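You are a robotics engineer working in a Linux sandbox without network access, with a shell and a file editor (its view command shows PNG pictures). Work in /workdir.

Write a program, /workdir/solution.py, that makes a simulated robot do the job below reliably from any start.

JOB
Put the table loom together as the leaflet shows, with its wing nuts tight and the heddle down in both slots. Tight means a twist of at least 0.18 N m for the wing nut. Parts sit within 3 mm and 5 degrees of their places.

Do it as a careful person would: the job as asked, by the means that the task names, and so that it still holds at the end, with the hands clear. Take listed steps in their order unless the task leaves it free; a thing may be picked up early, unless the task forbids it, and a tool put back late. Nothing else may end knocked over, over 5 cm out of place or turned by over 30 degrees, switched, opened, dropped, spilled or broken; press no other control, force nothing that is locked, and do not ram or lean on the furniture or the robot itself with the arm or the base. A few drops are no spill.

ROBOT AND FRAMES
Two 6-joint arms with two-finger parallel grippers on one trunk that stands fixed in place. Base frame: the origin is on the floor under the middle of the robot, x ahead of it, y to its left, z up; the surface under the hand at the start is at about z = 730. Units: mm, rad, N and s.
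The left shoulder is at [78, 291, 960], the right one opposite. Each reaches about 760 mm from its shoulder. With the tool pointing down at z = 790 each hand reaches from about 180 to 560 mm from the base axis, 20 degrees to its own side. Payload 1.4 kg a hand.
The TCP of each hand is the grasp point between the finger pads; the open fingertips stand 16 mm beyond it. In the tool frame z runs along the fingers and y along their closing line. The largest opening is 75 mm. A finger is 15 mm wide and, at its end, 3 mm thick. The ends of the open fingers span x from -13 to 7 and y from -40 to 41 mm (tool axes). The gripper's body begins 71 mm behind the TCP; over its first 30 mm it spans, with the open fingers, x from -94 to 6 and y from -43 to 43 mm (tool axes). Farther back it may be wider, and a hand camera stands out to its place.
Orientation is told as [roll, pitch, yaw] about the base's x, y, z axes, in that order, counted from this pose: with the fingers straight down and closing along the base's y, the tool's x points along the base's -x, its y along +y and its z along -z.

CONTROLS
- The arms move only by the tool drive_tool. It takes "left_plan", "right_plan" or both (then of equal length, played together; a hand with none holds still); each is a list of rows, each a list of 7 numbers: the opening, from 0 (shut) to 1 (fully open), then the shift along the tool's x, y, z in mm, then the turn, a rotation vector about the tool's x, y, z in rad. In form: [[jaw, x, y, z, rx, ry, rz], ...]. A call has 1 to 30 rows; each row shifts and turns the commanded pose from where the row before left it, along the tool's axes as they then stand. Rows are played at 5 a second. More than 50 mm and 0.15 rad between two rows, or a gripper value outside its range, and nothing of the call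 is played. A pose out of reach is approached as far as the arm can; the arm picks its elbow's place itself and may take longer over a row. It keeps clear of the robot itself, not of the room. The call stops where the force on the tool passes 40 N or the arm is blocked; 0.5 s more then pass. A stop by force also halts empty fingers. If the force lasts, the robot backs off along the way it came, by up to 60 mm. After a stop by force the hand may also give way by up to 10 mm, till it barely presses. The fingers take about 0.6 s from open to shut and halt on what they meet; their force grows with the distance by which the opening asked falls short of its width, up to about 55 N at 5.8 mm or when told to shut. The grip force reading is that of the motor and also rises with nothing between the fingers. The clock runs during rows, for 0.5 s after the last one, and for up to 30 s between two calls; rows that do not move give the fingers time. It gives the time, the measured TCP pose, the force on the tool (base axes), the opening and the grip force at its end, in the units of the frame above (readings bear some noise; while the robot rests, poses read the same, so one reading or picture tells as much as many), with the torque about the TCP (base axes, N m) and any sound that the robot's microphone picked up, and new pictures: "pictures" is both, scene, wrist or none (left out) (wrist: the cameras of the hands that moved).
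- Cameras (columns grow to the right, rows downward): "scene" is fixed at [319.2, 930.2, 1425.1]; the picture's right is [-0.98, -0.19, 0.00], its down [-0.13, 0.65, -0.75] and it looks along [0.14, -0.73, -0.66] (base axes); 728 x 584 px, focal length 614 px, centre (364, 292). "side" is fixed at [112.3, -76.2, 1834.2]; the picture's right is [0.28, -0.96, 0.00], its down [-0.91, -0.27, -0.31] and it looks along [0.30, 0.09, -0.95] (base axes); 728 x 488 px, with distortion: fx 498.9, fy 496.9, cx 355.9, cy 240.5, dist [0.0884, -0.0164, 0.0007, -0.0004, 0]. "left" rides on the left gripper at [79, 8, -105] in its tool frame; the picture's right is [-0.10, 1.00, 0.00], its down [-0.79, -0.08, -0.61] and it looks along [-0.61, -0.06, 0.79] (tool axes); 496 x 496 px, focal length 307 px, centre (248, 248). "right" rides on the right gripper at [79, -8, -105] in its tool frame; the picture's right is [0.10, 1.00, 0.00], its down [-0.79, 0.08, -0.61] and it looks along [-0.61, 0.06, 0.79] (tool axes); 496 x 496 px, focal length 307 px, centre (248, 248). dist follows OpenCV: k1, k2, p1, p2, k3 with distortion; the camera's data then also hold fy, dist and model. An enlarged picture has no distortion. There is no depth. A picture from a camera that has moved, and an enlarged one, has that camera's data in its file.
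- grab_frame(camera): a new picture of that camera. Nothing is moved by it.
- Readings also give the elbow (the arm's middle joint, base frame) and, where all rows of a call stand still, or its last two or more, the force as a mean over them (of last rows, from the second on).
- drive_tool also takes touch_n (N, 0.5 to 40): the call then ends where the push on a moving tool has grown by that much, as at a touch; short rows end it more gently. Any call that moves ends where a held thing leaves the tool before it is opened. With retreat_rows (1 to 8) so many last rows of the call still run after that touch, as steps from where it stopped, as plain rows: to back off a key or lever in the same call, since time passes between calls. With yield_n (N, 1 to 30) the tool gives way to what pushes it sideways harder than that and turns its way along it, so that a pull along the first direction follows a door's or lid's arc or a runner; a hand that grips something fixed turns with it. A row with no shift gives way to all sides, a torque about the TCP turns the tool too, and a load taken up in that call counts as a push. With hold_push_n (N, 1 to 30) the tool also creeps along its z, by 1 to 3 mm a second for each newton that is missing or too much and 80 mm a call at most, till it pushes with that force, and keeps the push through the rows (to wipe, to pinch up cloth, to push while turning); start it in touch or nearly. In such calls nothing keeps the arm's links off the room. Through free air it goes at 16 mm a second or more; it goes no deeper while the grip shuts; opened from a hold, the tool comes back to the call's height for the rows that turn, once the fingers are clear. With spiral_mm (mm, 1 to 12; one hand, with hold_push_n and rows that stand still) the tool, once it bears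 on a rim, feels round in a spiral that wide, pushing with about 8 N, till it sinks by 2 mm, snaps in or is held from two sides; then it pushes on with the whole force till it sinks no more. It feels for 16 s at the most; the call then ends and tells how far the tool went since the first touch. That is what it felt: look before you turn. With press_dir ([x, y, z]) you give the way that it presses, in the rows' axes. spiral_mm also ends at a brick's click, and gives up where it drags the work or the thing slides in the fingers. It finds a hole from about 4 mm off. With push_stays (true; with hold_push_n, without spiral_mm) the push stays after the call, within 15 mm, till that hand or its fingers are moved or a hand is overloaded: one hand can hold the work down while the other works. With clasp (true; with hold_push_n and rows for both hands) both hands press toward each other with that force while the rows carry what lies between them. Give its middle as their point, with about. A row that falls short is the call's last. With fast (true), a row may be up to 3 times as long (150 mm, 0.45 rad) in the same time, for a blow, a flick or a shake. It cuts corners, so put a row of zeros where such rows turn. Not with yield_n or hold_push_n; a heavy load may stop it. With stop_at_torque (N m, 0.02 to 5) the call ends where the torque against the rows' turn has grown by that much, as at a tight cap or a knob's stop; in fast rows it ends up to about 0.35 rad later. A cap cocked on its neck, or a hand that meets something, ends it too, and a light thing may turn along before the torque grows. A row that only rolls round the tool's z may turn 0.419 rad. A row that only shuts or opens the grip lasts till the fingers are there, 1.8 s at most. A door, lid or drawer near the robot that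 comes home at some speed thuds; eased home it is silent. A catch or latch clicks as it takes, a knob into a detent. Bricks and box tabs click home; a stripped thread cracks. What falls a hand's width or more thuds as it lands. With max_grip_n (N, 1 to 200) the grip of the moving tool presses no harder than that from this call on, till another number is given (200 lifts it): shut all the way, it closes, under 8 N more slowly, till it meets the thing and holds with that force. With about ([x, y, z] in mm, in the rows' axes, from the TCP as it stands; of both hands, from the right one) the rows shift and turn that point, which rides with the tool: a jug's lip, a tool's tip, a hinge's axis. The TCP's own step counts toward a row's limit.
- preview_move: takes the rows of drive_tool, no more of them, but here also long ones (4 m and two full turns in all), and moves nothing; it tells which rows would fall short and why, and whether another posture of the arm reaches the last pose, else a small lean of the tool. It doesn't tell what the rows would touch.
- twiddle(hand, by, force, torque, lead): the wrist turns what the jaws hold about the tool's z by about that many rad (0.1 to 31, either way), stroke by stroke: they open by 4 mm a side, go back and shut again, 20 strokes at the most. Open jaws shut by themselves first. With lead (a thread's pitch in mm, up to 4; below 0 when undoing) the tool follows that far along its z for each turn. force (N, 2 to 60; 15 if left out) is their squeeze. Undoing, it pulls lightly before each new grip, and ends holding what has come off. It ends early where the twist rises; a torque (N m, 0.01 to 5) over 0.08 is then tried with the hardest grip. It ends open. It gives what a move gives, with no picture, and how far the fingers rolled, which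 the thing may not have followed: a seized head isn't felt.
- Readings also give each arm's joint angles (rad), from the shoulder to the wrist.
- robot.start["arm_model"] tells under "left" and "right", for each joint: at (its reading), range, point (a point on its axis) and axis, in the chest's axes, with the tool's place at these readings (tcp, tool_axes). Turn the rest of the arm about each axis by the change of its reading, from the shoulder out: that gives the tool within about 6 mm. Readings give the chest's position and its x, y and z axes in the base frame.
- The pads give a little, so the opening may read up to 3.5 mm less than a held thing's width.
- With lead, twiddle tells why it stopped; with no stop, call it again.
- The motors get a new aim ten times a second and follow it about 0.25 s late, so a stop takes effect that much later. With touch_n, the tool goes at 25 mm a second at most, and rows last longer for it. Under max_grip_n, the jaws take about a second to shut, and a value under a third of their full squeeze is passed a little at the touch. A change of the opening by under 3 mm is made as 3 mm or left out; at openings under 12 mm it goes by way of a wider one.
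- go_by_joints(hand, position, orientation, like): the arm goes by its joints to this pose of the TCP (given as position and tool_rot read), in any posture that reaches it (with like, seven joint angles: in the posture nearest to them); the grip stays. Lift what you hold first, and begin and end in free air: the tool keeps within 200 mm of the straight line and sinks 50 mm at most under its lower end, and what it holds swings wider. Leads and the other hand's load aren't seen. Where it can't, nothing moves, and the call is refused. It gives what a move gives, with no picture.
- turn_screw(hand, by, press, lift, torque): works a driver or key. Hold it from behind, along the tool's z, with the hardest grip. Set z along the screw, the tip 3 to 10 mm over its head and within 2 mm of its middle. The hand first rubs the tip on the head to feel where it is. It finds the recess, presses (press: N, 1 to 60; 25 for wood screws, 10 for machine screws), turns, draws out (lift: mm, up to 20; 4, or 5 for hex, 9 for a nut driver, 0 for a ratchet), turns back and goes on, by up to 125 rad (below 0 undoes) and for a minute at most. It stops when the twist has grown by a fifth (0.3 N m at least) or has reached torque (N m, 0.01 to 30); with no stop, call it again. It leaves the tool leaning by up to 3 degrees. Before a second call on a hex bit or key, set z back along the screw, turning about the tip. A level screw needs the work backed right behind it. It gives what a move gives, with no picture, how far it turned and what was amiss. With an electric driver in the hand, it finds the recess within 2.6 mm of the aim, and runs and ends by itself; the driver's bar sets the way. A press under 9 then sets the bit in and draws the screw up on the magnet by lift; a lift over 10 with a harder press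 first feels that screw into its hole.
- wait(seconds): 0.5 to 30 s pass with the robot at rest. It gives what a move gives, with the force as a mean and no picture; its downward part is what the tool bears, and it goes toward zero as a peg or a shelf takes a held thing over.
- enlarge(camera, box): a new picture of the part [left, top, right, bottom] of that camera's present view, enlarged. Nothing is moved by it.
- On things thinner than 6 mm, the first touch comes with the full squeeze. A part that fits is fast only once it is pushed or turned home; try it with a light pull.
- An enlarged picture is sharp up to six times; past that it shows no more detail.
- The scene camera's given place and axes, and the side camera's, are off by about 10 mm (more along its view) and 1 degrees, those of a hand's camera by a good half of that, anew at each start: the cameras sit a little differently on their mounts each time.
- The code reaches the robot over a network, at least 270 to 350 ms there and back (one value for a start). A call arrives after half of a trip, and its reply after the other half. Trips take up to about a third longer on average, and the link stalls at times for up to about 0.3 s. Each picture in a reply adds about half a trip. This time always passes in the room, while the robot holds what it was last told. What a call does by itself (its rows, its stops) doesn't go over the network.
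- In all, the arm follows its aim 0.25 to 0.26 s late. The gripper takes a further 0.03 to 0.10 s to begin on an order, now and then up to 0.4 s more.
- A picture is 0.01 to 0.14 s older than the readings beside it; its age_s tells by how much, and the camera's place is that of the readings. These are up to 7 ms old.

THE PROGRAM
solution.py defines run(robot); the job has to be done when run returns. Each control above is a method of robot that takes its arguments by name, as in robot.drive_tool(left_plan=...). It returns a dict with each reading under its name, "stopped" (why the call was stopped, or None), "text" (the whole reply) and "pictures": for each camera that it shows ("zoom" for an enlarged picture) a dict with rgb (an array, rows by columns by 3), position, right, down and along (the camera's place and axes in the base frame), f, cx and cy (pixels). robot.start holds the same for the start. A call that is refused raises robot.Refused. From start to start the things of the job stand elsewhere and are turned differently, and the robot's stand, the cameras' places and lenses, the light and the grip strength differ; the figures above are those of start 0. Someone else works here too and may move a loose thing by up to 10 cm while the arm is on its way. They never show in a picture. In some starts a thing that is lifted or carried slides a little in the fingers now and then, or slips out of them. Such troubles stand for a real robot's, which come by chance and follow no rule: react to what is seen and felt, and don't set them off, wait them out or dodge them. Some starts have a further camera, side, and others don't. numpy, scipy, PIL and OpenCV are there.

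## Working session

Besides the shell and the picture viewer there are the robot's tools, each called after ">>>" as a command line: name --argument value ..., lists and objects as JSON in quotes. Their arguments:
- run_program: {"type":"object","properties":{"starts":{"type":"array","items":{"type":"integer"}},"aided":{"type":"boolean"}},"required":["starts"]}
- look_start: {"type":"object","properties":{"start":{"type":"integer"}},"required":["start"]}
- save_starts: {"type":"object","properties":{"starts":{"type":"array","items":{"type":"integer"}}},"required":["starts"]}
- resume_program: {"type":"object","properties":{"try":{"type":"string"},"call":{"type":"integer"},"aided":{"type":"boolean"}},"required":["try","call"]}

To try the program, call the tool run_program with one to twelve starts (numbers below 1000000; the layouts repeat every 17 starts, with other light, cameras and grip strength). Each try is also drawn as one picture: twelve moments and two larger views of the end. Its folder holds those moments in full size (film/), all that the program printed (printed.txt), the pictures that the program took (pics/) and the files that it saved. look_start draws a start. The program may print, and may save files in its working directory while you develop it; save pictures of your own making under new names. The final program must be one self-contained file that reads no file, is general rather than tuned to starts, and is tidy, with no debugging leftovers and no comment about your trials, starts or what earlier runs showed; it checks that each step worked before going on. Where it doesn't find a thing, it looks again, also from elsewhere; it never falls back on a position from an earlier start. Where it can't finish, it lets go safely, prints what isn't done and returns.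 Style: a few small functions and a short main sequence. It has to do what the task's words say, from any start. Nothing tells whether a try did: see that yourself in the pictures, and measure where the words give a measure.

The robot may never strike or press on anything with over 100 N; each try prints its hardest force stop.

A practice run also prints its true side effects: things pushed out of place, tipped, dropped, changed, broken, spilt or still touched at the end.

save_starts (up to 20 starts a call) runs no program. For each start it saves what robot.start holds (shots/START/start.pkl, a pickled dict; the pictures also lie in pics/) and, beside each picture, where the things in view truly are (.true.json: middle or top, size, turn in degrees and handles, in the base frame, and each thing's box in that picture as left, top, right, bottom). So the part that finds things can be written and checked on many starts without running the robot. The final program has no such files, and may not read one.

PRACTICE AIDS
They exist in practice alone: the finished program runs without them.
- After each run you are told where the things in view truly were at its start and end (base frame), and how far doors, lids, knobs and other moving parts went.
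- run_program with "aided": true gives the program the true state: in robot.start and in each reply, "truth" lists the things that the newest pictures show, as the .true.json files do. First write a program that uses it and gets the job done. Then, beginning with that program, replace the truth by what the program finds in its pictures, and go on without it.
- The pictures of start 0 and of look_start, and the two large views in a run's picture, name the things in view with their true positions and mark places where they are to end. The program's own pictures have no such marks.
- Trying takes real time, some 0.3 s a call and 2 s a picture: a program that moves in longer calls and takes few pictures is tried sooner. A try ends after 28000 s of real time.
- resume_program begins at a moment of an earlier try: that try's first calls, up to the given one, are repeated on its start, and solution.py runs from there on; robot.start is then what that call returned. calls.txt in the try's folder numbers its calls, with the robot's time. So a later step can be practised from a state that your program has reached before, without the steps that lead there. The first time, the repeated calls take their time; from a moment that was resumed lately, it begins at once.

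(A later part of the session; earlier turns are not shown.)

```bash
cd /workdir; wc -l src/*; cat build.sh; cat dev/save.py; cat src/a_base.py src/a_debug.py src/b_*.py
```

```text
   87 src/a_base.py
   13 src/a_debug.py
  100 src/b_shape.py
   51 src/b_tparts.py
  183 src/c_vision.py
   63 src/d_chain.py
  118 src/e_arm.py
   63 src/f_calib.py
  110 src/g_find.py
  228 src/h_bench.py
  147 src/i_plan.py
  307 src/j_work.py
  112 src/k_nuts.py
  103 src/l_far.py
   77 src/m_main.py
 1762 total
#!/bin/bash
# build.sh main_file : sources + a main
cd /workdir; cat src/[a-y]_*.py "$@" > solution.py
def save(bench,name='bench.pkl'):
    def flatten(o): return {k:v for k,v in o.__dict__.items() if k not in('shape','chain','robot','reply','optics')}
    d=dict(arms=[dict(flatten(a),optics=dict(f=a.optics['f'])) for a in bench.arms],chains=[a.chain.__dict__ for a in bench.arms],parts=[flatten(p) for p in bench.parts],bed=flatten(bench.bed),busy=None if bench.busy is None else bench.arms.index(bench.busy),bare=None if bench.bare is None else np.packbits(bench.bare>0))
    pickle.dump(d,open(name,'wb'))
def restore(robot,path):
    d=pickle.load(open(path,'rb')); b=Bench.__new__(Bench); b.arms=[]
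    for fa,fc in zip(d['arms'],d['chains']):
        a=Arm.__new__(Arm); a.__dict__.update(fa); a.chain=Chain.__new__(Chain); a.chain.__dict__.update(fc); a.robot=robot; a.jaw_sent=a.jaw; b.arms.append(a)
    def part(f):
        p=Part(f['kind'],f['pose']); p.__dict__.update(f); return p
    b.parts=[part(f) for f in d['parts']]; b.bed=part(d['bed']); b.busy=None if d['busy'] is None else b.arms[d['busy']]
    b.loom=b.bed.shape; b.carried=None; b.mishaps=[]
    b.bare=np.float32(np.unpackbits(d['bare'])[:GRID[...,0].size].reshape(GRID.shape[:2])) if d.get('bare') is not None else None
    for p in b.seated()[:1]: b.fix(p,p.seat)
    return b
CAP=68*60
class Logged:
    def __init__(s,r,n=0): n or pickle.dump(r.start,open('start.pkl','wb')); s.r=r; s.start=r.start; s.Refused=r.Refused; s.n=n; s.t0=time.time()
    truth=()
    def short(s,t): return f"{t['name'].split()[-1]}{[round(v) for v in t['centre']]} {t['yaw']:.0f}/{t.get('tilt')}"
    def near(s,T,kind=''): return [s.short(t) for t in s.truth if norm(np.array(t['centre'][:2])-T[:2,3])<30 and t['name'].endswith(kind)]
    def all(s): return '; '.join(s.short(t) for t in s.truth)
    def __getattr__(s,name):
        f=getattr(s.r,name)
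        def g(**k):
            out=f(**k); s.n+=1
            if time.time()-s.t0>CAP: note('END CAP',s.all()); raise SystemError('dev cap')
            if out.get('truth') and name=='grab_frame': t=out['truth']; s.truth=t['things'] if isinstance(t,dict) else t
            if name not in('grab_frame','enlarge'):
                extra=[l for l in out['text'].split('\n') if not l.startswith(('left_','right_','clock','chest','stopped')) and 'joints allow' not in l and 'out of reach' not in l]
                extra=[l for l in extra if not l.startswith('stops so far')]
                if extra: note('TEXT',s.n,extra)
                open('replies.txt','a').write(f"#{s.n} {name} {[(a,len(b) if a.endswith('plan') else b) for a,b in k.items()]}\n{out['text']}\n")
            return out
        return g
MID={'bed':39.5,'shuttle':8.5,'riser':7,'rail':16,'beam':11.5,'nut':9,'block':21,'heddle':34}
def true_error(bench,bed):
    """estimate minus truth of the held part's centre, in the true bed's axes; and true tilt"""
    plan=bench.carried; held=plan.held; arm=plan.arm; k=plan.part.kind; T=arm.pose()@held; c=apply(T,(0,0,MID[k]))
    tb=[t for t in arm.robot.truth if t['name']=='loom bed']; tp=[t for t in arm.robot.truth if t['name'].endswith(k) and norm(np.array(t['centre'])-c)<30]
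    if not tb or not tp: return None
    B=shift(*tb[0]['centre'][:2],730,yaw_of(bed)+wrap(np.radians(tb[0]['yaw'])-yaw_of(bed),PI))
    return np.r_[apply(inv(bed),c)-apply(inv(B),tp[0]['centre']),tp[0]['tilt']].round(1)
def record(tag,bench,views,**k):
    arm=views[0].arm
    with open('records.pkl','ab') as f:
        pickle.dump(dict(tag=tag,views=[(v.n,v.gap) for v in views],side=arm.side,bed=bench.bed.pose,parts=[(p.kind,p.pose,p.seat) for p in bench.parts],
            truth=arm.robot.truth,force=arm.reply[arm.side+'_force'],call=arm.robot.n,shown=SHOWN[0],**k),f)
"""Puts the table loom together.

Both hand cameras find the parts by colour and measure them by fitting their outlines.
Views of the bed calibrate the arms. Each part is then picked, lined up by sight, put
in its place and checked. Units: mm, rad, N. A pose is a 4 x 4 matrix in the base frame.
"""
from contextlib import suppress
from functools import cache
from itertools import islice, product

import cv2
import numpy as np
from scipy.optimize import least_squares, linear_sum_assignment
from scipy.spatial import ConvexHull
from scipy.spatial.transform import Rotation

TABLE = 730.0
PI = np.pi
DOWN = np.diag([-1.0, 1.0, -1.0])


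class Trouble(Exception):
    """A step did not work out."""


# ---------------------------------------------------------------- poses

def rot(v):
    return cv2.Rodrigues(np.asarray(v, float))[0]


def rotvec(T):
    return Rotation.from_matrix(T[:3, :3]).as_rotvec()


def frame(p=(0, 0, 0), R=np.eye(3)):
    T = np.eye(4)
    T[:3, :3], T[:3, 3] = R, p
    return T


def shift(x=0.0, y=0.0, z=0.0, yaw=0.0):
    return frame((x, y, z), rot((0, 0, yaw)))


def inv(T):
    return frame(-T[:3, :3].T @ T[:3, 3], T[:3, :3].T)


def apply(T, p):
    return np.asarray(p, float) @ T[:3, :3].T + T[:3, 3]


def twist(d):
    return frame(d[:3], rot(d[3:]))


def untwist(T):
    return np.r_[T[:3, 3], rotvec(T)]


def wrap(angle, period=2 * PI):
    return (angle + period / 2) % period - period / 2


def yaw_of(T):
    return np.arctan2(T[1, 0], T[0, 0])


def norm(v):
    return np.linalg.norm(v, axis=-1)


def tool_pose(p, yaw, tilt=0.0):
    """Fingers down, the camera looking toward yaw; tilt swings the fingers that way too."""
    return frame(p, rot((0, 0, yaw)) @ rot((0, -tilt, 0)) @ DOWN)


def camera_pose(picture):
    axes = np.array([picture["right"], picture["down"], picture["along"]]).T
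    return frame(picture["position"], Rotation.from_matrix(axes).as_matrix())


def between(A, B, t):
    return frame(A[:3, 3] + t * (B[:3, 3] - A[:3, 3]), A[:3, :3] @ rot(t * rotvec(inv(A) @ B)))


import pickle, time  #dbg
np.set_printoptions(precision=2, suppress=True, linewidth=200)  #dbg
NOTES = []; QS = []  #dbg
def note(*a):  #dbg
    NOTES.append(' '.join(str(np.round(x, 2)) if isinstance(x, (float, np.floating)) else str(x) for x in a))  #dbg
    open('notes.txt', 'a').write(NOTES[-1] + '\n')  #dbg
DEG = np.array([1, 1, 1, 57.3, 57.3, 57.3]); SHOWN = [0]; SNAPS = [0]; GRASP = [np.eye(4)]  #dbg
def show(view, items, others=(), scale=1):  #dbg
    img = view.rgb.copy()  #dbg
    for k, (shape, T) in enumerate(items):  #dbg
        i, w = outline(view, shape, T, [*(o for o in others if o[0] is not shape), *hand_of(view, shape)])  #dbg
        for u in view.project(apply(T, shape.points[i])): cv2.circle(img, tuple(np.rint(u * 8).astype(int)), 4, [(0, 255, 0), (255, 0, 255), (0, 255, 255)][k % 3], -1, cv2.LINE_AA, 3)  #dbg
    SHOWN[0] += 1; cv2.imwrite(f'show_{SHOWN[0]:03d}.jpg', img[..., ::-1], [1, 93]); note('  show', SHOWN[0])  #dbg
# ---------------------------------------------------------------- shapes

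def box(x, y, z):
    return np.array(list(product(x, y, z)), float)


def prism(outline, axis, span):
    return np.array([np.insert(np.array(p, float), axis, s) for p in outline for s in span])


def lathe(profile, at=(0, 0), sides=16):
    angles = np.arange(sides) * 2 * PI / sides
    return np.array([(at[0] + r * np.cos(a), at[1] + r * np.sin(a), z) for r, z in profile for a in angles])


def slab(x, y, z, radius):
    """A box about the z axis whose upper and lower edges are rounded."""
    insets = radius * (1 - np.cos(np.arange(4) * PI / 6))
    return np.vstack([box((a - x, x - a), (a - y, y - a), (z[0] + b, z[1] - b)) for a, b in zip(insets, insets[::-1])])


def peg(at, top, radius=2.95):
    return lathe([(radius, 2), (radius, top - 2.5), (0.65 * radius, top)], at, 12)


def solid_edges(corners, step):
    """Face planes of a convex solid and points on its edges: place, direction, two normals, weight."""
    hull, rows = ConvexHull(corners), []
    normals = hull.equations[:, :3]
    for i, (triangle, neighbours) in enumerate(zip(hull.simplices, hull.neighbors)):
        for k, j in enumerate(neighbours):
            if j > i and normals[i] @ normals[j] < 0.9999:
                a, b = corners[np.delete(triangle, k)]
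                length = norm(b - a)
                count = max(1, round(length / step))
                rows += [np.r_[a + (b - a) * (t + 0.5) / count, (b - a) / length, normals[i], normals[j],
                               min(1, length / step)] for t in range(count)]
    return np.unique(hull.equations.round(4), axis=0), np.array(rows)


class Shape:
    """A union of convex solids. Holes add a rim to look for; plain solids only hide and collide."""

    def __init__(self, solids, holes=(), plain=(), step=3.0):
        self.solids, self.makeup = [*solids, *plain], (solids, holes, plain)
        self.planes, edges = zip(*(solid_edges(s, step) for s in self.solids))
        self.skin = np.vstack([e[:, :3] for e in edges])
        self.radius = norm(self.skin).max()
        rows = [self.uncovered(e, k) for k, e in enumerate(edges[:len(solids)])]
        angles = np.arange(16) * PI / 8
        c, s, o = np.cos(angles), np.sin(angles), np.zeros(16)
        rows += [np.c_[x + r * c, y + r * s, z + o, -s, c, o, o, o, o + 1, o, o, o - 1, o + 1] for x, y, z, r in holes]
        self.points, self.along, self.left, self.right, weight = np.split(np.vstack(rows), [3, 6, 9, 12], axis=1)
        self.weight, self.sharp = weight[:, 0], (self.left * self.right).sum(1) < 0.8

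    def uncovered(self, e, own):
        for P in self.planes[:own] + self.planes[own + 1:]:
            depth = e[:, :3] @ P[:, :3].T + P[:, 3]
            parallel = np.maximum(e[:, 6:9] @ P[:, :3].T, e[:, 9:12] @ P[:, :3].T) > 0.9
            flush = ((np.abs(depth) < 0.02) & parallel).any(1)
            e = e[depth.max(1) > np.where(flush, 0.02, -0.02)]
        return e

    def hides(self, eye, points, margin=0.0):
        ray = points - eye
        hit, end = np.zeros(len(points), bool), 1 - 1 / norm(ray)
        for P in self.planes:
            rate = ray @ P[:, :3].T
            t = (margin - P[:, :3] @ eye - P[:, 3]) / np.where(np.abs(rate) < 1e-9, 1e-9, rate)
            enter, leave = np.where(rate < 0, t, 0).max(1), np.where(rate >= 0, t, np.inf).min(1)
            hit |= enter < np.minimum(leave - 1e-3, end)
        return hit

    def distance(self, points, far=30.0):
        """Least distance of the points from this shape, at most far; negative inside."""
        best = far
        for corners, P in zip(self.solids, self.planes):
            near = points[((points > corners.min(0) - best) & (points < corners.max(0) + best)).all(1)]
            if len(near):
                best = min(best, (near @ P[:, :3].T + P[:, 3]).max(1).min())
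        return best


def joined(items):
    """One shape made of several, each at its pose."""
    solids, holes, plain = [], [], []
    for shape, T in items:
        solids += [apply(T, s) for s in shape.makeup[0]]
        holes += [(*apply(T, h[:3]), h[3]) for h in shape.makeup[1]]
        plain += [apply(T, s) for s in shape.makeup[2]]
    return Shape(solids, holes, plain, step=4)


def clearance(a, A, b, B):
    D = inv(A) @ B
    if norm(D[:3, 3]) > a.radius + b.radius + 30:
        return 30.0
    return min(a.distance(apply(D, b.skin)), b.distance(apply(inv(D), a.skin)))


SIDES = (-1, 1)
STAND = 8.0
BOLTS = [(105 * a, 85 * b) for a in SIDES for b in SIDES]
SHAPES = {
    "bed": Shape([slab(129.85, 109.75, (1.3, 20), 2.7), *(peg(at, 79.5) for at in BOLTS),
                  *(peg((66 * a, -39), 33.5, 2.2) for a in SIDES), prism([(0, -109), (8, -97), (-8, -97)], 2, (19, 20.1))],
                 [(*at, z, 3) for at in BOLTS for z in (20.2, 65.75)], step=4),
    "bed top": Shape([box((-129.2, 129.2), (-109.2, 109.2), (18.5, 19))], step=4),
    "shuttle": Shape([box((-62.3, 62.3), (-13, 13), (0, 16)), box((-37, 37), (-14, 14), (0, 17)),
                      *(prism([(58 * a, 3.6 * b), (58 * a, 13 * b), (66 * a, 13 * b), (77.5 * a, 9.2 * b), (77.5 * a, 5 * b)],
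                              2, (0, 16)) for a in SIDES for b in SIDES)], step=2.5),
    "riser": Shape([lathe([(11.5, 0), (12, 0.5), (12, 13.5), (11.5, 14)], sides=32)], [(0, 0, 13.8, 3.7)], step=2),
    "rail": Shape([box((-99.8, 99.8), (-11.9, 11.9), (0, 17.8)), *(peg((16 * a, 0), 32) for a in SIDES)],
                  [(85 * a, 0, 17.8, 3.55) for a in SIDES]),
    "beam": Shape([box((-120, 120), (-13, 13), (0, 16))], [(105 * a, 0, 16, 3.55) for a in SIDES],
                  [box((-66, 66), (-2.8, 2.8), (15, 22.5))]),
    "nut": Shape([lathe([(7.5, 0), (6.6, 9.8)], sides=24),
                  *(prism([(5 * a, 0.9), (11.9 * a, 3.2), (16.5 * a, 11.1), (15.4 * a, 18), (10.6 * a, 18),
                           (5.5 * a, 9.5)], 1, (-1.66, 1.66)) for a in SIDES)], [(0, 0, 9.8, 3.3)], step=1.2),
    "block": Shape([box((-25, 25), (-11, 11), (0, 28)),
                    *(prism([(4.6 * a, 27), (25 * a, 27), (25 * a, 28), (20 * a, 42), (7 * a, 42), (4.6 * a, 39)],
                            1, (-11, 11)) for a in SIDES)], step=2),
    "heddle": Shape([box((-116, 116), (-3.8, 3.8), (51, 68)), box((-81, 81), (-3, 3), (0, 9.5)),
                     *(box((80.5 * a, 88.7 * a), (-3, 3), (0, 52)) for a in SIDES)],
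                    plain=[box((-81, 81), (-1, 1), (1, 52))]),
    "stand": Shape([box((-80, 80), (-25, 25), (0, 8))], plain=[box((-70, 70), (-17, 17), (7, 26))]),
}
SHAPES["loom"] = SHAPES["bed top"]
SHAPES["heddle on stand"] = joined([(SHAPES["heddle"], np.eye(4)), (SHAPES["stand"], shift(z=-STAND))])


@cache
def hand_shape(gap, with_camera=False):
    """The gripper in its tool frame: two fingers, their racks and the body."""
    tip = [(5.8, 0, 14.7), (5.5, 2.9, 14.7), (-4.9, 0, 14.7), (-4.9, 2.9, 14.7), (-17.3, 0, 0.9)]
    waist = [(6.9, 0.4, -12.9), (6.4, 7.4, -12.9), (-27.8, 0.4, -12.9), (-23.8, 5.9, -12.9)]
    root = [(9.2, 1.5, -46.1), (7.3, 20.4, -46.1), (-53.8, 1.5, -46.1), (-45.8, 16.3, -46.1)]
    heel = [(10, 1.5, -58), (8, 23, -58), (-60, 1.5, -58), (-60, 23, -58)]
    parts = [[np.array([(x, s * (gap / 2 + y), z) for x, y, z in part]) for s in SIDES]
             for part in (tip + waist, waist + root, root + heel)]
    wide = max(45, gap / 2 + 30)
    body = [box((-94, 8), (-wide, wide), (-101, -57)), box((-80, -8), (-36, 36), (-200, -100))]
    camera = [prism([(91, -101), (72, -116), (105, -119), (86, -134)], 1, (-22, 22)), box((-9, 85), (-14, 14), (-134, -118))]
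    return Shape(parts[0] + parts[1], plain=parts[2] + body + camera * with_camera, step=2.5)


def hand_of(view, shape):
    hand = hand_shape(round(view.gap))
    return [] if shape is hand else [(hand, view.tool, 1.0)]
```

```bash
cd /workdir; cat src/d_chain.py src/e_arm.py
```

```text
# ---------------------------------------------------------------- arms

class Chain:
    """An arm's kinematics: base yaw, three pitch joints, wrist yaw and roll."""
    JOINTS = [0, 1, 3, 4, 5, 6]
    AXES = np.eye(3)[[2, 1, 1, 1, 0, 2]]
    ZERO = np.array([0, 0, 0, 0, PI / 2, 0])

    def __init__(self, start, side):
        model = start["arm_model"][side]
        chest = frame(start["chest position"], np.array(start["chest axes"]).T)
        self.low, self.high = np.array(model["range"])[self.JOINTS].T
        self.links, T = [], np.eye(4)
        sense = model["axis"][0][2]
        angles = (np.array(model["at"])[self.JOINTS] - self.ZERO) * (sense, 1, 1, 1, sense, sense)
        used = [(1, 1, 1), (1, 0, 1), (0, 0, 1), (1, 0, 1), (0, 0, 1), (0, 0, 0)]
        for point, axis, angle, mask in zip(np.array(model["point"])[self.JOINTS], self.AXES, angles, used):
            self.links.append(apply(inv(T), point) * mask)
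            T = T @ frame(self.links[-1], rot(axis * angle))
        self.tool = frame(apply(inv(T), model["tcp"]))
        self.chest, self.foot = chest, apply(chest, self.links[0])
        self.low[2] = self.straight()

    def frames(self, q):
        out = [self.chest]
        for link, axis, angle in zip(self.links, self.AXES, q - self.ZERO):
            out.append(out[-1] @ frame(link, rot(axis * angle)))
        return out[1:]

    def fk(self, q):
        return self.frames(q)[-1] @ self.tool

    def ik(self, X):
        """Joint angles for a pose; beyond the reach the elbow comes out straight."""
        W = inv(self.chest) @ X @ inv(self.tool)
        x, y, z = W[:3, 3] - self.links[0]
        base = np.arctan2(y, x)
        R = rot((0, 0, -base)) @ W[:3, :3]
        pitch = np.arctan2(R[0, 2], R[2, 2]) % (2 * PI)
        r = np.hypot(x, y) - self.links[1][0] - self.links[4][2] * np.sin(pitch)
        z -= self.links[1][2] + self.links[4][2] * np.cos(pitch)
        upper, fore = norm(self.links[2]), norm(self.links[3])
        bend = np.arccos(np.clip((r * r + z * z - upper ** 2 - fore ** 2) / (2 * upper * fore), -1, 1))
        shoulder = np.arctan2(r, z) - np.arctan2(fore * np.sin(bend), upper + fore * np.cos(bend))
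        elbow = bend + self.straight()
        return np.array([base, shoulder, elbow, pitch - shoulder - elbow,
                         PI / 2 - np.arcsin(R[1, 2]), np.arctan2(R[1, 0], R[1, 1])])

    def straight(self):
        return np.arctan2(-self.links[3][0], self.links[3][2])

    def slack(self, q):
        """How far the joints are from their limits and the elbow from straight."""
        return min((q - self.low).min(), (self.high - q).min(), (q[2] - self.straight() - 0.2) / 2)

    def levers(self, q):
        """The lever of the hand's weight about each joint, in units of 100 mm."""
        frames = self.frames(q)
        centre = apply(frames[-1], self.tool[:3, 3] * (0, 0, 0.4))
        arms = [(F[:3, :3] @ axis, centre - F[:3, 3]) for F, axis in zip(frames, self.AXES)]
        return np.array([a[1] * d[0] - a[0] * d[1] for a, d in arms]) / 100


class Arm:
    """An arm with its camera. Poses are true ones: the calibrated errors are allowed for."""
    FRICTION = np.array([3.5, 11, 8, 6, 3, 6]) * 1e-3
    SPREAD = np.r_[[0.015] * 3, [0.05] * 3, [0.003] * 3, 13, 4, 4, 3, 3, 6, [0.007] * 3]
    GUARD = np.array([(x, y * s, z, r) for s in SIDES for x, y, z, r in  # balls that the robot keeps off itself
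                      [(-6, 42, -7, 17), (-5, 46, -53, 25), (-83, 51, -56, 21), (-2, 46, -76, 25),
                       (110, 12, -118, 0), (-42, 0, -137, 47), (-33, 0, -192, 39)]])

    def __init__(self, robot, side):
        self.robot, self.side, self.chain = robot, side, Chain(robot.start, side)
        self.errors = np.zeros(18)  # joint offsets, flex of the pitch joints, foot, camera mount
        self.jaw = self.jaw_sent = 1.0
        self.lead, self.white = np.zeros(6), np.zeros(3)
        self.read(robot.start)
        self.optics = robot.start["pictures"][side]
        self.lens = inv(self.chain.fk(self.q)) @ camera_pose(self.optics)
        self.anchor()

    def read(self, reply):
        R = Rotation.from_euler("xyz", reply[self.side + "_tool_rot"]).as_matrix() @ DOWN
        self.q = self.chain.ik(frame(reply[self.side + "_position"], R))
        self.reply, self.gap = reply, reply[self.side + "_finger_gap"]

    def anchor(self):
        """Takes the present reading as the goal."""
        self.goal, self.command = self.q, self.chain.fk(self.q)

    def trim(self):
        """After a move through free air: takes up most of the lasting error between command and reading."""
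        reading = self.chain.fk(self.q + self.lead)
        self.command = between(self.command, reading, 0.6 * (norm(rotvec(inv(reading) @ self.command)) < 0.08))

    def slip(self, q):
        return self.errors[:6] + np.r_[0, self.errors[6:9], 0, 0] * self.chain.levers(q)

    def pose(self, q=None):
        q = self.q if q is None else q
        return frame(self.errors[9:12]) @ self.chain.fk(q + self.slip(q))

    def mount(self):
        return self.lens @ twist(self.errors[12:])

    def joints(self, X):
        q = self.chain.ik(frame(-self.errors[9:12]) @ X)
        return q - self.slip(q)

    def slack(self, X):
        """How far a pose is from the limits of the joints and of the reach."""
        q = self.chain.ik(frame(-self.errors[9:12]) @ X)
        return min(self.chain.slack(q - self.errors[:6]), self.chain.slack(q))

    def limits(self):
        """The joints' ranges as they are read. The stops lie at the true angles."""
        return self.chain.low - np.minimum(self.errors[:6], 0), self.chain.high - np.maximum(self.errors[:6], 0)

    def leeway(self, X):
        """How far the robot reckons the hand to be from its shelf and from this arm's foot."""
        if X[0, 3] > 400:
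            return 100.0
        c = apply(self.chain.fk(self.joints(X)), self.GUARD[:, :3])
        gaps = np.array([(c[:, 0] - 156, c[:, 2] - 863), (norm(c[:, :2] - self.chain.foot[:2]) - 60, c[:, 2] - 1025)])
        return (np.hypot(*np.maximum(gaps, 0).swapaxes(0, 1)) + np.minimum(gaps.max(1), 0) - self.GUARD[:, 3]).min()

    def row(self, q):
        moving = np.abs(q - self.goal) > 4e-4
        self.lead = np.where(moving, np.sign(q - self.goal) * self.FRICTION, self.lead)
        last, self.command, self.goal = self.command, self.chain.fk(q + self.lead), q
        return [float(v) for v in (self.jaw, *untwist(inv(last) @ self.command))]

    def follow(self, path, rest=1, swing=0.105, **options):
        """Sets the fingers, then drives through joint goals, leading each joint by its friction. True if not stopped."""
        rows = [[float(self.jaw)] + [0.0] * 6] if self.jaw != self.jaw_sent else []
        self.jaw_sent = self.jaw
        low, high = self.limits()
        for q in np.clip([*path, *[path[-1]] * rest], low + 0.03, high - 0.03):
            start, step = self.goal, inv(self.chain.fk(self.goal)) @ self.chain.fk(q)
            way = 300 * abs(q[0] - start[0]) + norm(step[:3, 3])
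            count = int(max(way / 320, np.abs(q - start).max(), norm(rotvec(step))) / swing) + 1
            rows += [self.row(start + (q - start) * (i + 1) / count) for i in range(count)]
        return all(self.drive(rows[i:i + 30], **options) for i in range(0, len(rows), 30))

    def drive(self, rows, **options):
        try:
            self.read(self.robot.drive_tool(**{self.side + "_plan": rows}, **options))
        except self.robot.Refused as refusal:
            self.anchor()
            raise Trouble(f"a move was refused ({refusal})") from refusal
        if self.reply["stopped"] or "out of reach" in self.reply["text"]:
            note("HALT", self.reply["stopped"], [l for l in self.reply["text"].split("\n") if "reach" in l])  #dbg
            self.anchor()
            return False
        return True

    def straight(self, start, end, step=10.0):
        count = int(max(norm(end[:3, 3] - start[:3, 3]) / step, norm(rotvec(inv(start) @ end)) / 0.1)) + 1
        return [self.joints(between(start, end, (i + 1) / count)) for i in range(count)]

    def move(self, X, step=10.0, **options):
        """Goes to a pose along a straight line, step mm in a row."""
        return self.follow(self.straight(self.pose(self.goal), X, step), **options)

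    def miss(self):
        """The way from where the tool is to its goal."""
        return (self.pose(self.goal) - self.pose())[:3, 3]

    def grip(self, width, force=200):
        self.jaw = float(np.clip(width / 75, 0, 1))
        self.follow([self.goal], rest=2, max_grip_n=force)

    def snap(self, box=None):
        if box is None:
            picture = self.robot.grab_frame(camera=self.side)["pictures"][self.side]
        else:
            picture = self.robot.enlarge(camera=self.side, box=[int(v) for v in box])["pictures"]["zoom"]
        self.q = self.chain.ik(camera_pose(picture) @ inv(self.lens))
        return picture
```

```bash
cd /workdir; cat src/h_bench.py src/i_plan.py
```

```text
# ---------------------------------------------------------------- the bench

SURVEY = [(215, 400, 1000, 0), (370, 400, 1020, 0.1), (430, 370, 1060, 0.45),
          (430, 130, 1060, 0.45), (360, 130, 1010, 0.1), (215, 130, 1000, 0)]
BED_VIEWS = [(330, 0, 0), (290, 1.3, 0), (300, 0, 0.5), (360, -0.6, 0.2), (290, -1.3, 0)]
CRUISE = TABLE + 118


def raised(T, z):
    return shift(z=z) @ T


def flat(T, z=TABLE):
    return shift(*T[:2, 3], z, yaw_of(T))


def turns(count):
    return np.array([shift(yaw=2 * PI * i / count) for i in range(count)])


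def nearest(kind, T, old):
    """Of the poses that look the same as T, the one nearest to the old one."""
    change = yaw_of(old) - yaw_of(T)
    return T @ shift(yaw=change if kind == "riser" else change - wrap(change, PI))


def reachable(arm, X):
    """X, moved level as far as is needed to bring it into reach and clear of the robot."""
    inward = (arm.chain.foot - X[:3, 3])[:2]
    for _ in range(50):
        q = arm.joints(X)
        if q[2] < arm.chain.straight() + 0.2 or q[3] > arm.limits()[1][3] - 0.06:
            X = shift(*(4 * np.sign(q[1]) * inward / norm(inward))) @ X
        elif arm.leeway(X) < 6:
            X = shift(4) @ X
        else:
            break
    return X


def view_pose(arm, target, distance, roll=0.0, lean=0.0):
    """A tool pose from which the camera has the target in the clear part of its picture."""
    out = target - arm.chain.foot
    for more in np.arange(0, 1.0, 0.1):
        R = rot((0, 0, np.arctan2(out[1], out[0]))) @ rot((0, -lean - more, 0)) @ rot((0, 0, roll)) @ DOWN
        X = frame(target - R @ (arm.lens[:3, 3] + distance * np.array([-0.34, 0, 0.94])), R)
        if arm.slack(X) > 0.08:
            return X


def look(arm, T=None, half=None):
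    """A view from where the arm is; with T, an enlarged one that reaches half mm around T."""
    if T is None:
        return View(arm, arm.snap())
    x, y, z = apply(inv(arm.pose() @ arm.mount()), T[:3, 3])
    size = np.clip(arm.optics["f"] * half / z, 42, 248)
    u = np.clip(np.array([x, y]) / z * arm.optics["f"] + 248, size, 496 - size)
    return View(arm, arm.snap(np.r_[u - size, u + size]))


class Part:
    """A thing on the table: its kind, its pose, and its seat on the bed once it is there."""

    def __init__(self, kind, pose):
        self.kind, self.shape, self.pose = kind, SHAPES[kind], pose
        self.seat, self.tight, self.moves, self.tightenings = None, False, 0, 0


class Bench:
    """The arms and all that is known about the things in front of them."""

    def __init__(self, robot):
        self.arms = [Arm(robot, "left"), Arm(robot, "right")]
        self.parts, self.bed = [], Part("bed", np.eye(4))
        self.loom, self.bare, self.mishaps = self.bed.shape, None, []
        self.busy, self.carried = None, None  # the arm over the table; the plan for what it holds

    def loose(self, *kinds):
        return [p for p in self.parts if p.seat is None and p.kind in (kinds or COUNTS)]

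    def seated(self, *kinds):
        return [p for p in self.parts if p.seat is not None and p.kind in (kinds or COUNTS)]

    def things(self, *but):
        """Shape, pose and a margin of doubt for the bed, the parts and the heddle's stand."""
        stands = [(SHAPES["stand"], flat(p.pose), 1.0) for p in self.loose("heddle") if p not in but]
        return stands + [(p.shape, p.pose, 1.0) for p in (self.bed, *self.parts) if p not in but]

    def set_bed(self, T):
        self.bed.pose = flat(T)
        for part in self.seated():
            part.pose = self.bed.pose @ part.seat

    def fix(self, part, seat):
        """Notes that a part is in a seat, or with None that it is not. Firm ones serve as landmarks."""
        part.seat = seat
        self.set_bed(self.bed.pose)
        firm = [(p.shape, p.seat) for p in self.seated("shuttle", "riser", "rail", "beam", "block")]
        self.loom = joined([(self.bed.shape, np.eye(4)), *firm])

    def lose(self, part):
        self.parts.remove(part)
        self.fix(part, None)
        raise Trouble(f"the {part.kind} is not where it should be")

    def doubt(self, arm, X):
        """What speaks against a pose: the mishaps that the arm has had in or near it."""
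        return sum(2 * np.exp(-(norm((X - M)[:2, 3]) / 40) ** 2 - (norm(rotvec(inv(M) @ X)) / 0.4) ** 2)
                   for other, M in self.mishaps if other is arm)

    def park(self, arm):
        side = np.sign(arm.chain.foot[1])
        self.travel(arm, tool_pose((200, 430 * side, 1000), 0.6 * side))
        self.busy = None

    def travel(self, arm, X):
        """Goes to X over everything on the table."""
        if self.busy not in (None, arm):
            self.park(self.busy)
        self.busy = arm
        load = [apply(self.carried.held, self.carried.part.shape.skin)] if self.carried else []
        points = np.vstack([*hand_shape(75, True).solids, *load])

        def high(T):
            return reachable(arm, raised(T, max(0, CRUISE - apply(T, points)[:, 2].min())))

        for _ in range(3):
            start = arm.pose(arm.goal)
            a, b = arm.joints(high(start)), arm.joints(high(X))
            across = [arm.joints(high(arm.pose(q))) for q in np.linspace(a, b, int(np.abs(b - a).max() / 0.085) + 2)]
            if arm.follow(arm.straight(start, high(start), 25) + across[1:] + arm.straight(high(X), X, 25)):
                return arm.trim()
            if arm.reply["stopped"]:
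                break
            if norm((arm.pose() - X)[:3, 3]) < 20:
                return
        raise Trouble("the arm was stopped on its way")

    def views(self, arm, poses):
        found = []
        for X in poses:
            if X is not None:
                self.travel(arm, reachable(arm, X))
                found.append(look(arm))
        return found

    def survey(self, arm, attempt):
        """Views of an arm's half of the table; each attempt takes them from somewhat elsewhere."""
        side, ahead, aside = np.sign(arm.chain.foot[1]), 25 - 25 * np.cos(2 * attempt), 30 * np.sin(1.2 * attempt)
        arm.jaw = 1.0
        return self.views(arm, [tool_pose((x + ahead, y * side + 50 + aside, z), 0, tilt) for x, y, z, tilt in SURVEY])

    def circle_bed(self, arm, ways):
        return self.views(arm, [view_pose(arm, self.bed.pose[:3, 3] + (0, 0, 18), *way) for way in ways])

    def spot_bed(self, views):
        """Finds the bed by its colours, turned as nearly as before as its outline allows."""
        kind = "loom" if self.seated("rail") else "bed top"
        spots = candidates(kind, views, TABLE, 1)
        if not spots:
            raise Trouble("the bed is not found")
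        T = spots[0][0]
        if self.bare is not None:
            T = T @ shift(yaw=PI / 2 * round((yaw_of(self.bed.pose) - yaw_of(T)) / (PI / 2)))
        return flat(fit(views, SHAPES[kind], T, (20, 20, 1, 0.004, 0.004, 0.2), None, (), (30, 24, 18, 12), LOOKS[kind][0])[0])

    def calibrate(self, views):
        """Calibrates the arms and their cameras on the bare bed, and so finds its exact pose."""
        hands = []
        for arm in self.arms:
            own = [v for v in views if v.arm is arm]
            arm.white = white_of(own)
            hands += [s for _, s in sorted(map(hand_sight, own), key=lambda r: -r[0])[:2]]
        self.set_bed(self.spot_bed(views))
        views = views + [view for arm in self.arms[::-1] for view in self.circle_bed(arm, BED_VIEWS)]
        for ways in (turns(4)[:2], turns(1), turns(1)):
            sights, bed = max(((bed_sights(views, T), T) for T in self.bed.pose @ ways), key=lambda r: len(r[0]))
            if len(sights) < 6:
                raise Trouble("the bed is not found")
            bed = adjust(self.arms, bed, sights, hands)
            for view in views:
                view.update()
            self.set_bed(facing(views, bed))
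            note("bed", self.bed.pose[:2, 3], 57.3 * yaw_of(self.bed.pose), len(sights))  #dbg
        if min(sum(view.arm is arm for view, *_ in sights) for arm in self.arms) < 4:
            raise Trouble("a camera does not show the bed well enough")

    def locate(self, views, hiding=()):
        """The bed's pose as these views show it, with their small errors of height and tilt."""
        others = [*((p.shape, p.pose, 1.5) for p in self.seated("nut", "heddle")), *hiding]
        T, quality, _ = search(views, self.loom, self.bed.pose, (4, 4, 3, 0.012, 0.012, 0.012), (12, 12, 0, 0, 0, 0.024),
                               frame(views[0].tool[:3, 3]), others)
        note("   bed", quality, untwist(inv(self.bed.pose) @ T) * DEG)  #dbg
        record("locate", self, views, hiding=[(o[1]) for o in hiding], result=T, quality=quality)  #dbg
        if quality < 0.3:
            show(views[0], [(self.loom, T)])  #dbg
            raise Trouble("the bed is not where it was")
        self.set_bed(T)
        return T

    def refind_bed(self, views):
        """Finds the bed again, near its last place or else where its colours are."""
        view = best_views(views, "bed", self.bed.pose, 1)
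        spread, span = (12, 12, 5, 0.02, 0.02, 0.06), (16, 16, 0, 0, 0, 0.07)
        fits = [search(view, self.loom, T, spread, span) for T in (self.bed.pose, self.spot_bed(views))]
        self.set_bed(max(fits, key=lambda r: r[2])[0])
        self.locate(view)

    def explore(self, attempt):
        """Looks the table over for the bed, the loose parts and bare places."""
        for arm in self.arms:
            self.park(arm)
        views = [view for arm in self.arms for view in self.survey(arm, attempt)]
        if self.bare is None:
            self.calibrate(views)
        else:
            views += self.circle_bed(self.busy, BED_VIEWS[:3])
            self.refind_bed(views)
        self.parts = [p for p in self.parts if p.pose[2, 3] > TABLE + 15]
        bed, free = silhouette([(self.bed.shape, self.bed.pose)], GRID, 0), 1 - silhouette(self.things(self.bed), GRID, 0)
        for level, area in (TABLE, 1 - bed), (TABLE + 20, bed):  # what is missing on the table may have fallen on the bed
            wanted = {kind: count - sum(p.kind == kind for p in self.parts) for kind, count in COUNTS.items()}
            self.parts += [Part(kind, T) for kind, T in find(views, wanted, free * area, level)]
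        table = overhead(views, "table", GRID, TABLE) - overhead(views, "edge", GRID, TABLE) / 2
        self.bare = np.maximum(cv2.GaussianBlur(table, (0, 0), 1) > 0.45, silhouette(self.things(), GRID, 22))
        cv2.imwrite(f"bare{attempt}.png", np.uint8(self.bare * 255 - 100 * silhouette(self.things(), GRID, 0)))  #dbg


# ---------------------------------------------------------------- choosing grasps

SEATS = {  # the leaflet's steps: places on the bed, and the height above them at which a part engages
    "shuttle": ([shift(0, -39, 20)], 14),
    "riser": ([shift(*at, 20) for at in BOLTS], 59),
    "rail": ([shift(105 * a, 0, 34, PI / 2) for a in SIDES], 45),
    "beam": ([shift(0, 85 * a, 52) for a in SIDES], 27),
    "nut": ([shift(*at, 74) for at in BOLTS], 5),
    "block": ([shift(105 * a, 0, 52, PI / 2) for a in SIDES], 14),
    "heddle": ([shift(0, 0, 30)], 14),
}
GRIPS = {  # height of the pinch, and its offsets toward the camera, the best first
    "shuttle": (7, (20, 0, -20)), "riser": (6, (0,)), "rail": (8, (25, 40, 10, -15)), "beam": (7, (36, 50, 15, -20, -50)),
    "nut": (5.5, (0,)), "block": (18, (0,)), "heddle": (60, (48, 65)),
}
TILTS = (0, 0.15, 0.3, 0.45, 0.6, -0.2, -0.4)
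STEEP = (0.75, 0.88)
LEANS = (0.15, -0.15, 0.3, -0.3, 0.45, -0.45, 0.6, -0.6)
PINCH = shift(1, 0, -10)


class Grasp:
    """Where the tool is in a part's frame, how wide and deep it takes the part, and how awkward that is."""

    def __init__(self, kind, offset, tilt, yaw, lean):
        skin = SHAPES[kind].skin[SHAPES[kind].skin[:, 2] > GRIPS[kind][0] - 4.5]
        G = shift(-offset, 0, GRIPS[kind][0], yaw) @ frame(R=rot((lean, 0, 0))) @ tool_pose((0, 0, 0), 0, tilt) @ PINCH
        self.width = np.ptp(apply(inv(G), skin)[:, 1])
        self.opening = min(75, self.width + (36 if kind == "heddle" else 20))
        lowest = min(apply(G, tip)[:, 2].min() for tip in hand_shape(round(self.opening)).solids[:2])
        self.pose, self.depth = raised(G, max(0, 1.2 - lowest)), skin[:, 2].max() - max(1.2, lowest)
        self.cost = 0.15 * GRIPS[kind][1].index(offset) + 1.5 * abs(tilt) + 6 * abs(lean) + abs(np.sin(2 * yaw)) + 0.2 * abs(yaw)
        self.settled = Grasp(kind, offset, tilt, yaw, 0) if lean else self  # leaning pads may turn the part flat against them


@cache
def grasps(kind, rough):
    """The grasps of a kind. Rough ones only serve to move a part about on the table."""
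    small = SHAPES[kind].radius < 60
    yaws = [0, PI / 2] if kind == "block" else [0]
    if rough and kind in ("nut", "block"):
        yaws += [step * PI / 8 for step in (1, -1, 2, -2, 3, -3)]
    tilts, leans = TILTS + STEEP * rough, LEANS[:4 if small else None] * rough
    if kind == "heddle":  # it has no other place to stand, and the camera must see its end
        tilts, leans = TILTS[:4], LEANS
    return [Grasp(kind, *way) for way in product(GRIPS[kind][1], tilts, yaws, (0, *leans))]


def ease(arm, X, rise):
    """The arm's slack at X and that far above it; ample slack counts no more than enough."""
    slack = arm.slack(X)
    return slack if slack < 0 else min(slack, arm.slack(raised(X, rise)), (arm.leeway(X) - 4) / 100, 0.3)


def strain(slack):
    return np.log(0.3 / slack)


def room(X, gap, things):
    """The least distance between the hand at X and the table or a thing."""
    hand = hand_shape(round(gap), True)
    return min(apply(X, hand.skin)[:, 2].min() - TABLE + 1, *(clearance(hand, X, *t[:2]) for t in things))


class Plan:
    """An arm, a grasp, and the poses in which a part is taken up and put down."""

    def __init__(self, arm, part, grasp, source, target, cost):
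        self.arm, self.part, self.grasp, self.source, self.target, self.cost = arm, part, grasp, source, target, cost
        self.gripped = self.held = None  # the part's pose in the tool frame: when it was taken, and as last seen

    def to(self, target, cost):
        return Plan(self.arm, self.part, self.grasp, self.source, target, self.cost + cost)

    def ease(self, pose, rise):
        return min(ease(self.arm, pose @ grasp.pose, rise) for grasp in {self.grasp, self.grasp.settled})

    def has_room(self, bench, pose, more=()):
        things = [*bench.things(self.part), (self.part.shape, pose), *more]
        return room(raised(pose, 3) @ self.grasp.pose, self.grasp.opening, things) > 3.5


def takes(bench, part, pose, rough=False):
    """The ways in which an arm reaches the part at that pose, without a target yet; the best first."""
    found = []
    for arm, grasp, turn in product(bench.arms, grasps(part.kind, rough), turns(16 if part.kind == "riser" else 2)):
        slack = ease(arm, pose @ turn @ grasp.pose, 10) if distance(arm, pose) < 800 else 0
        if slack > 0.02:
            found.append(Plan(arm, part, grasp, pose @ turn, None,
                              grasp.cost + 0.4 * strain(slack) + bench.doubt(arm, pose @ turn @ grasp.pose)))
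    return sorted(found, key=lambda p: p.cost)


def direct_plan(bench, part, pose, seat):
    """The best way to bring a part from that pose to a seat in one go, or None."""
    targets = bench.bed.pose @ seat @ turns(16 if part.kind in ("riser", "nut") else 2)
    found, tried = [], set()
    for take in takes(bench, part, pose):
        if found and take.cost > found[0].cost:
            break
        if (take.arm, take.grasp) not in tried and take.has_room(bench, take.source):
            tried.add((take.arm, take.grasp))
            slacks = [take.ease(T, SEATS[part.kind][1] + 14) for T in targets]
            plans = [take.to(T, 0.05 * abs(take.arm.joints(X)[5]) + 0.6 * strain(slack) + bench.doubt(take.arm, X))
                     for T, X, slack in zip(targets, targets @ take.grasp.pose, slacks) if slack > 0.05]
            found += islice((p for p in sorted(plans, key=lambda p: p.cost) if p.has_room(bench, p.target)), 1)
            found.sort(key=lambda p: p.cost)
    return found[0] if found else None


def free_spots(bench, part, avoid=()):
    """Poses in which the part would lie on bare table, clear of everything else."""
    taken, spots = np.maximum(1 - bench.bare, silhouette([*bench.things(part), *avoid], GRID, 8)), []
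    for yaw in np.arange(8) * PI / 8:
        blocked = cv2.filter2D(taken, -1, footprint(part.shape, yaw, 18))[::8, ::8]
        spots += [shift(x, y, TABLE, yaw + half) for x, y, _ in GRID[::8, ::8][blocked < 2] for half in (0, PI)]
    return spots


def distance(arm, T):
    return norm((T[:3, 3] - arm.chain.foot)[:2])


def drop_spots(bench, take, spots, user):
    """The spots at which a taken part can be put down, those handiest for the next user first."""
    spots = sorted(spots, key=lambda T: abs(distance(user, T) - 370) + 0.5 * abs(distance(take.arm, T) - 400))
    return (T for T in spots if distance(take.arm, T) < 700 and take.ease(T, 25) > 0.12 and take.has_room(bench, T))


def service(arm, kind, place):
    """The arm's slack when it puts a part in at that place with the best of the plainer grasps."""
    return max(ease(arm, place @ turn @ grasp.pose, SEATS[kind][1] + 14) - grasp.cost / 20
               for grasp, turn in product(grasps(kind, False), turns(2)) if grasp.cost < 1.2)


def relay_plan(bench, part, seat, avoid=()):
    """The best way to move a part to a free spot from which its seat is easier to reach, or None."""
    place = bench.bed.pose @ seat
    user = max(bench.arms, key=lambda arm: service(arm, part.kind, place) - distance(arm, place) / 1e4)
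    spots, found = free_spots(bench, part, avoid) if part.kind != "heddle" else [], []
    for take in islice((t for t in takes(bench, part, part.pose, True) if t.has_room(bench, t.source)), 4):
        for T in islice(drop_spots(bench, take, spots, user), 0, 30, 3):
            onward = direct_plan(bench, part, T, seat)
            found.append(take.to(T, (onward.cost if onward else 1.5 + distance(user, T) / 100) - take.ease(T, 25)))
    return min(found, key=lambda p: p.cost, default=None)
```

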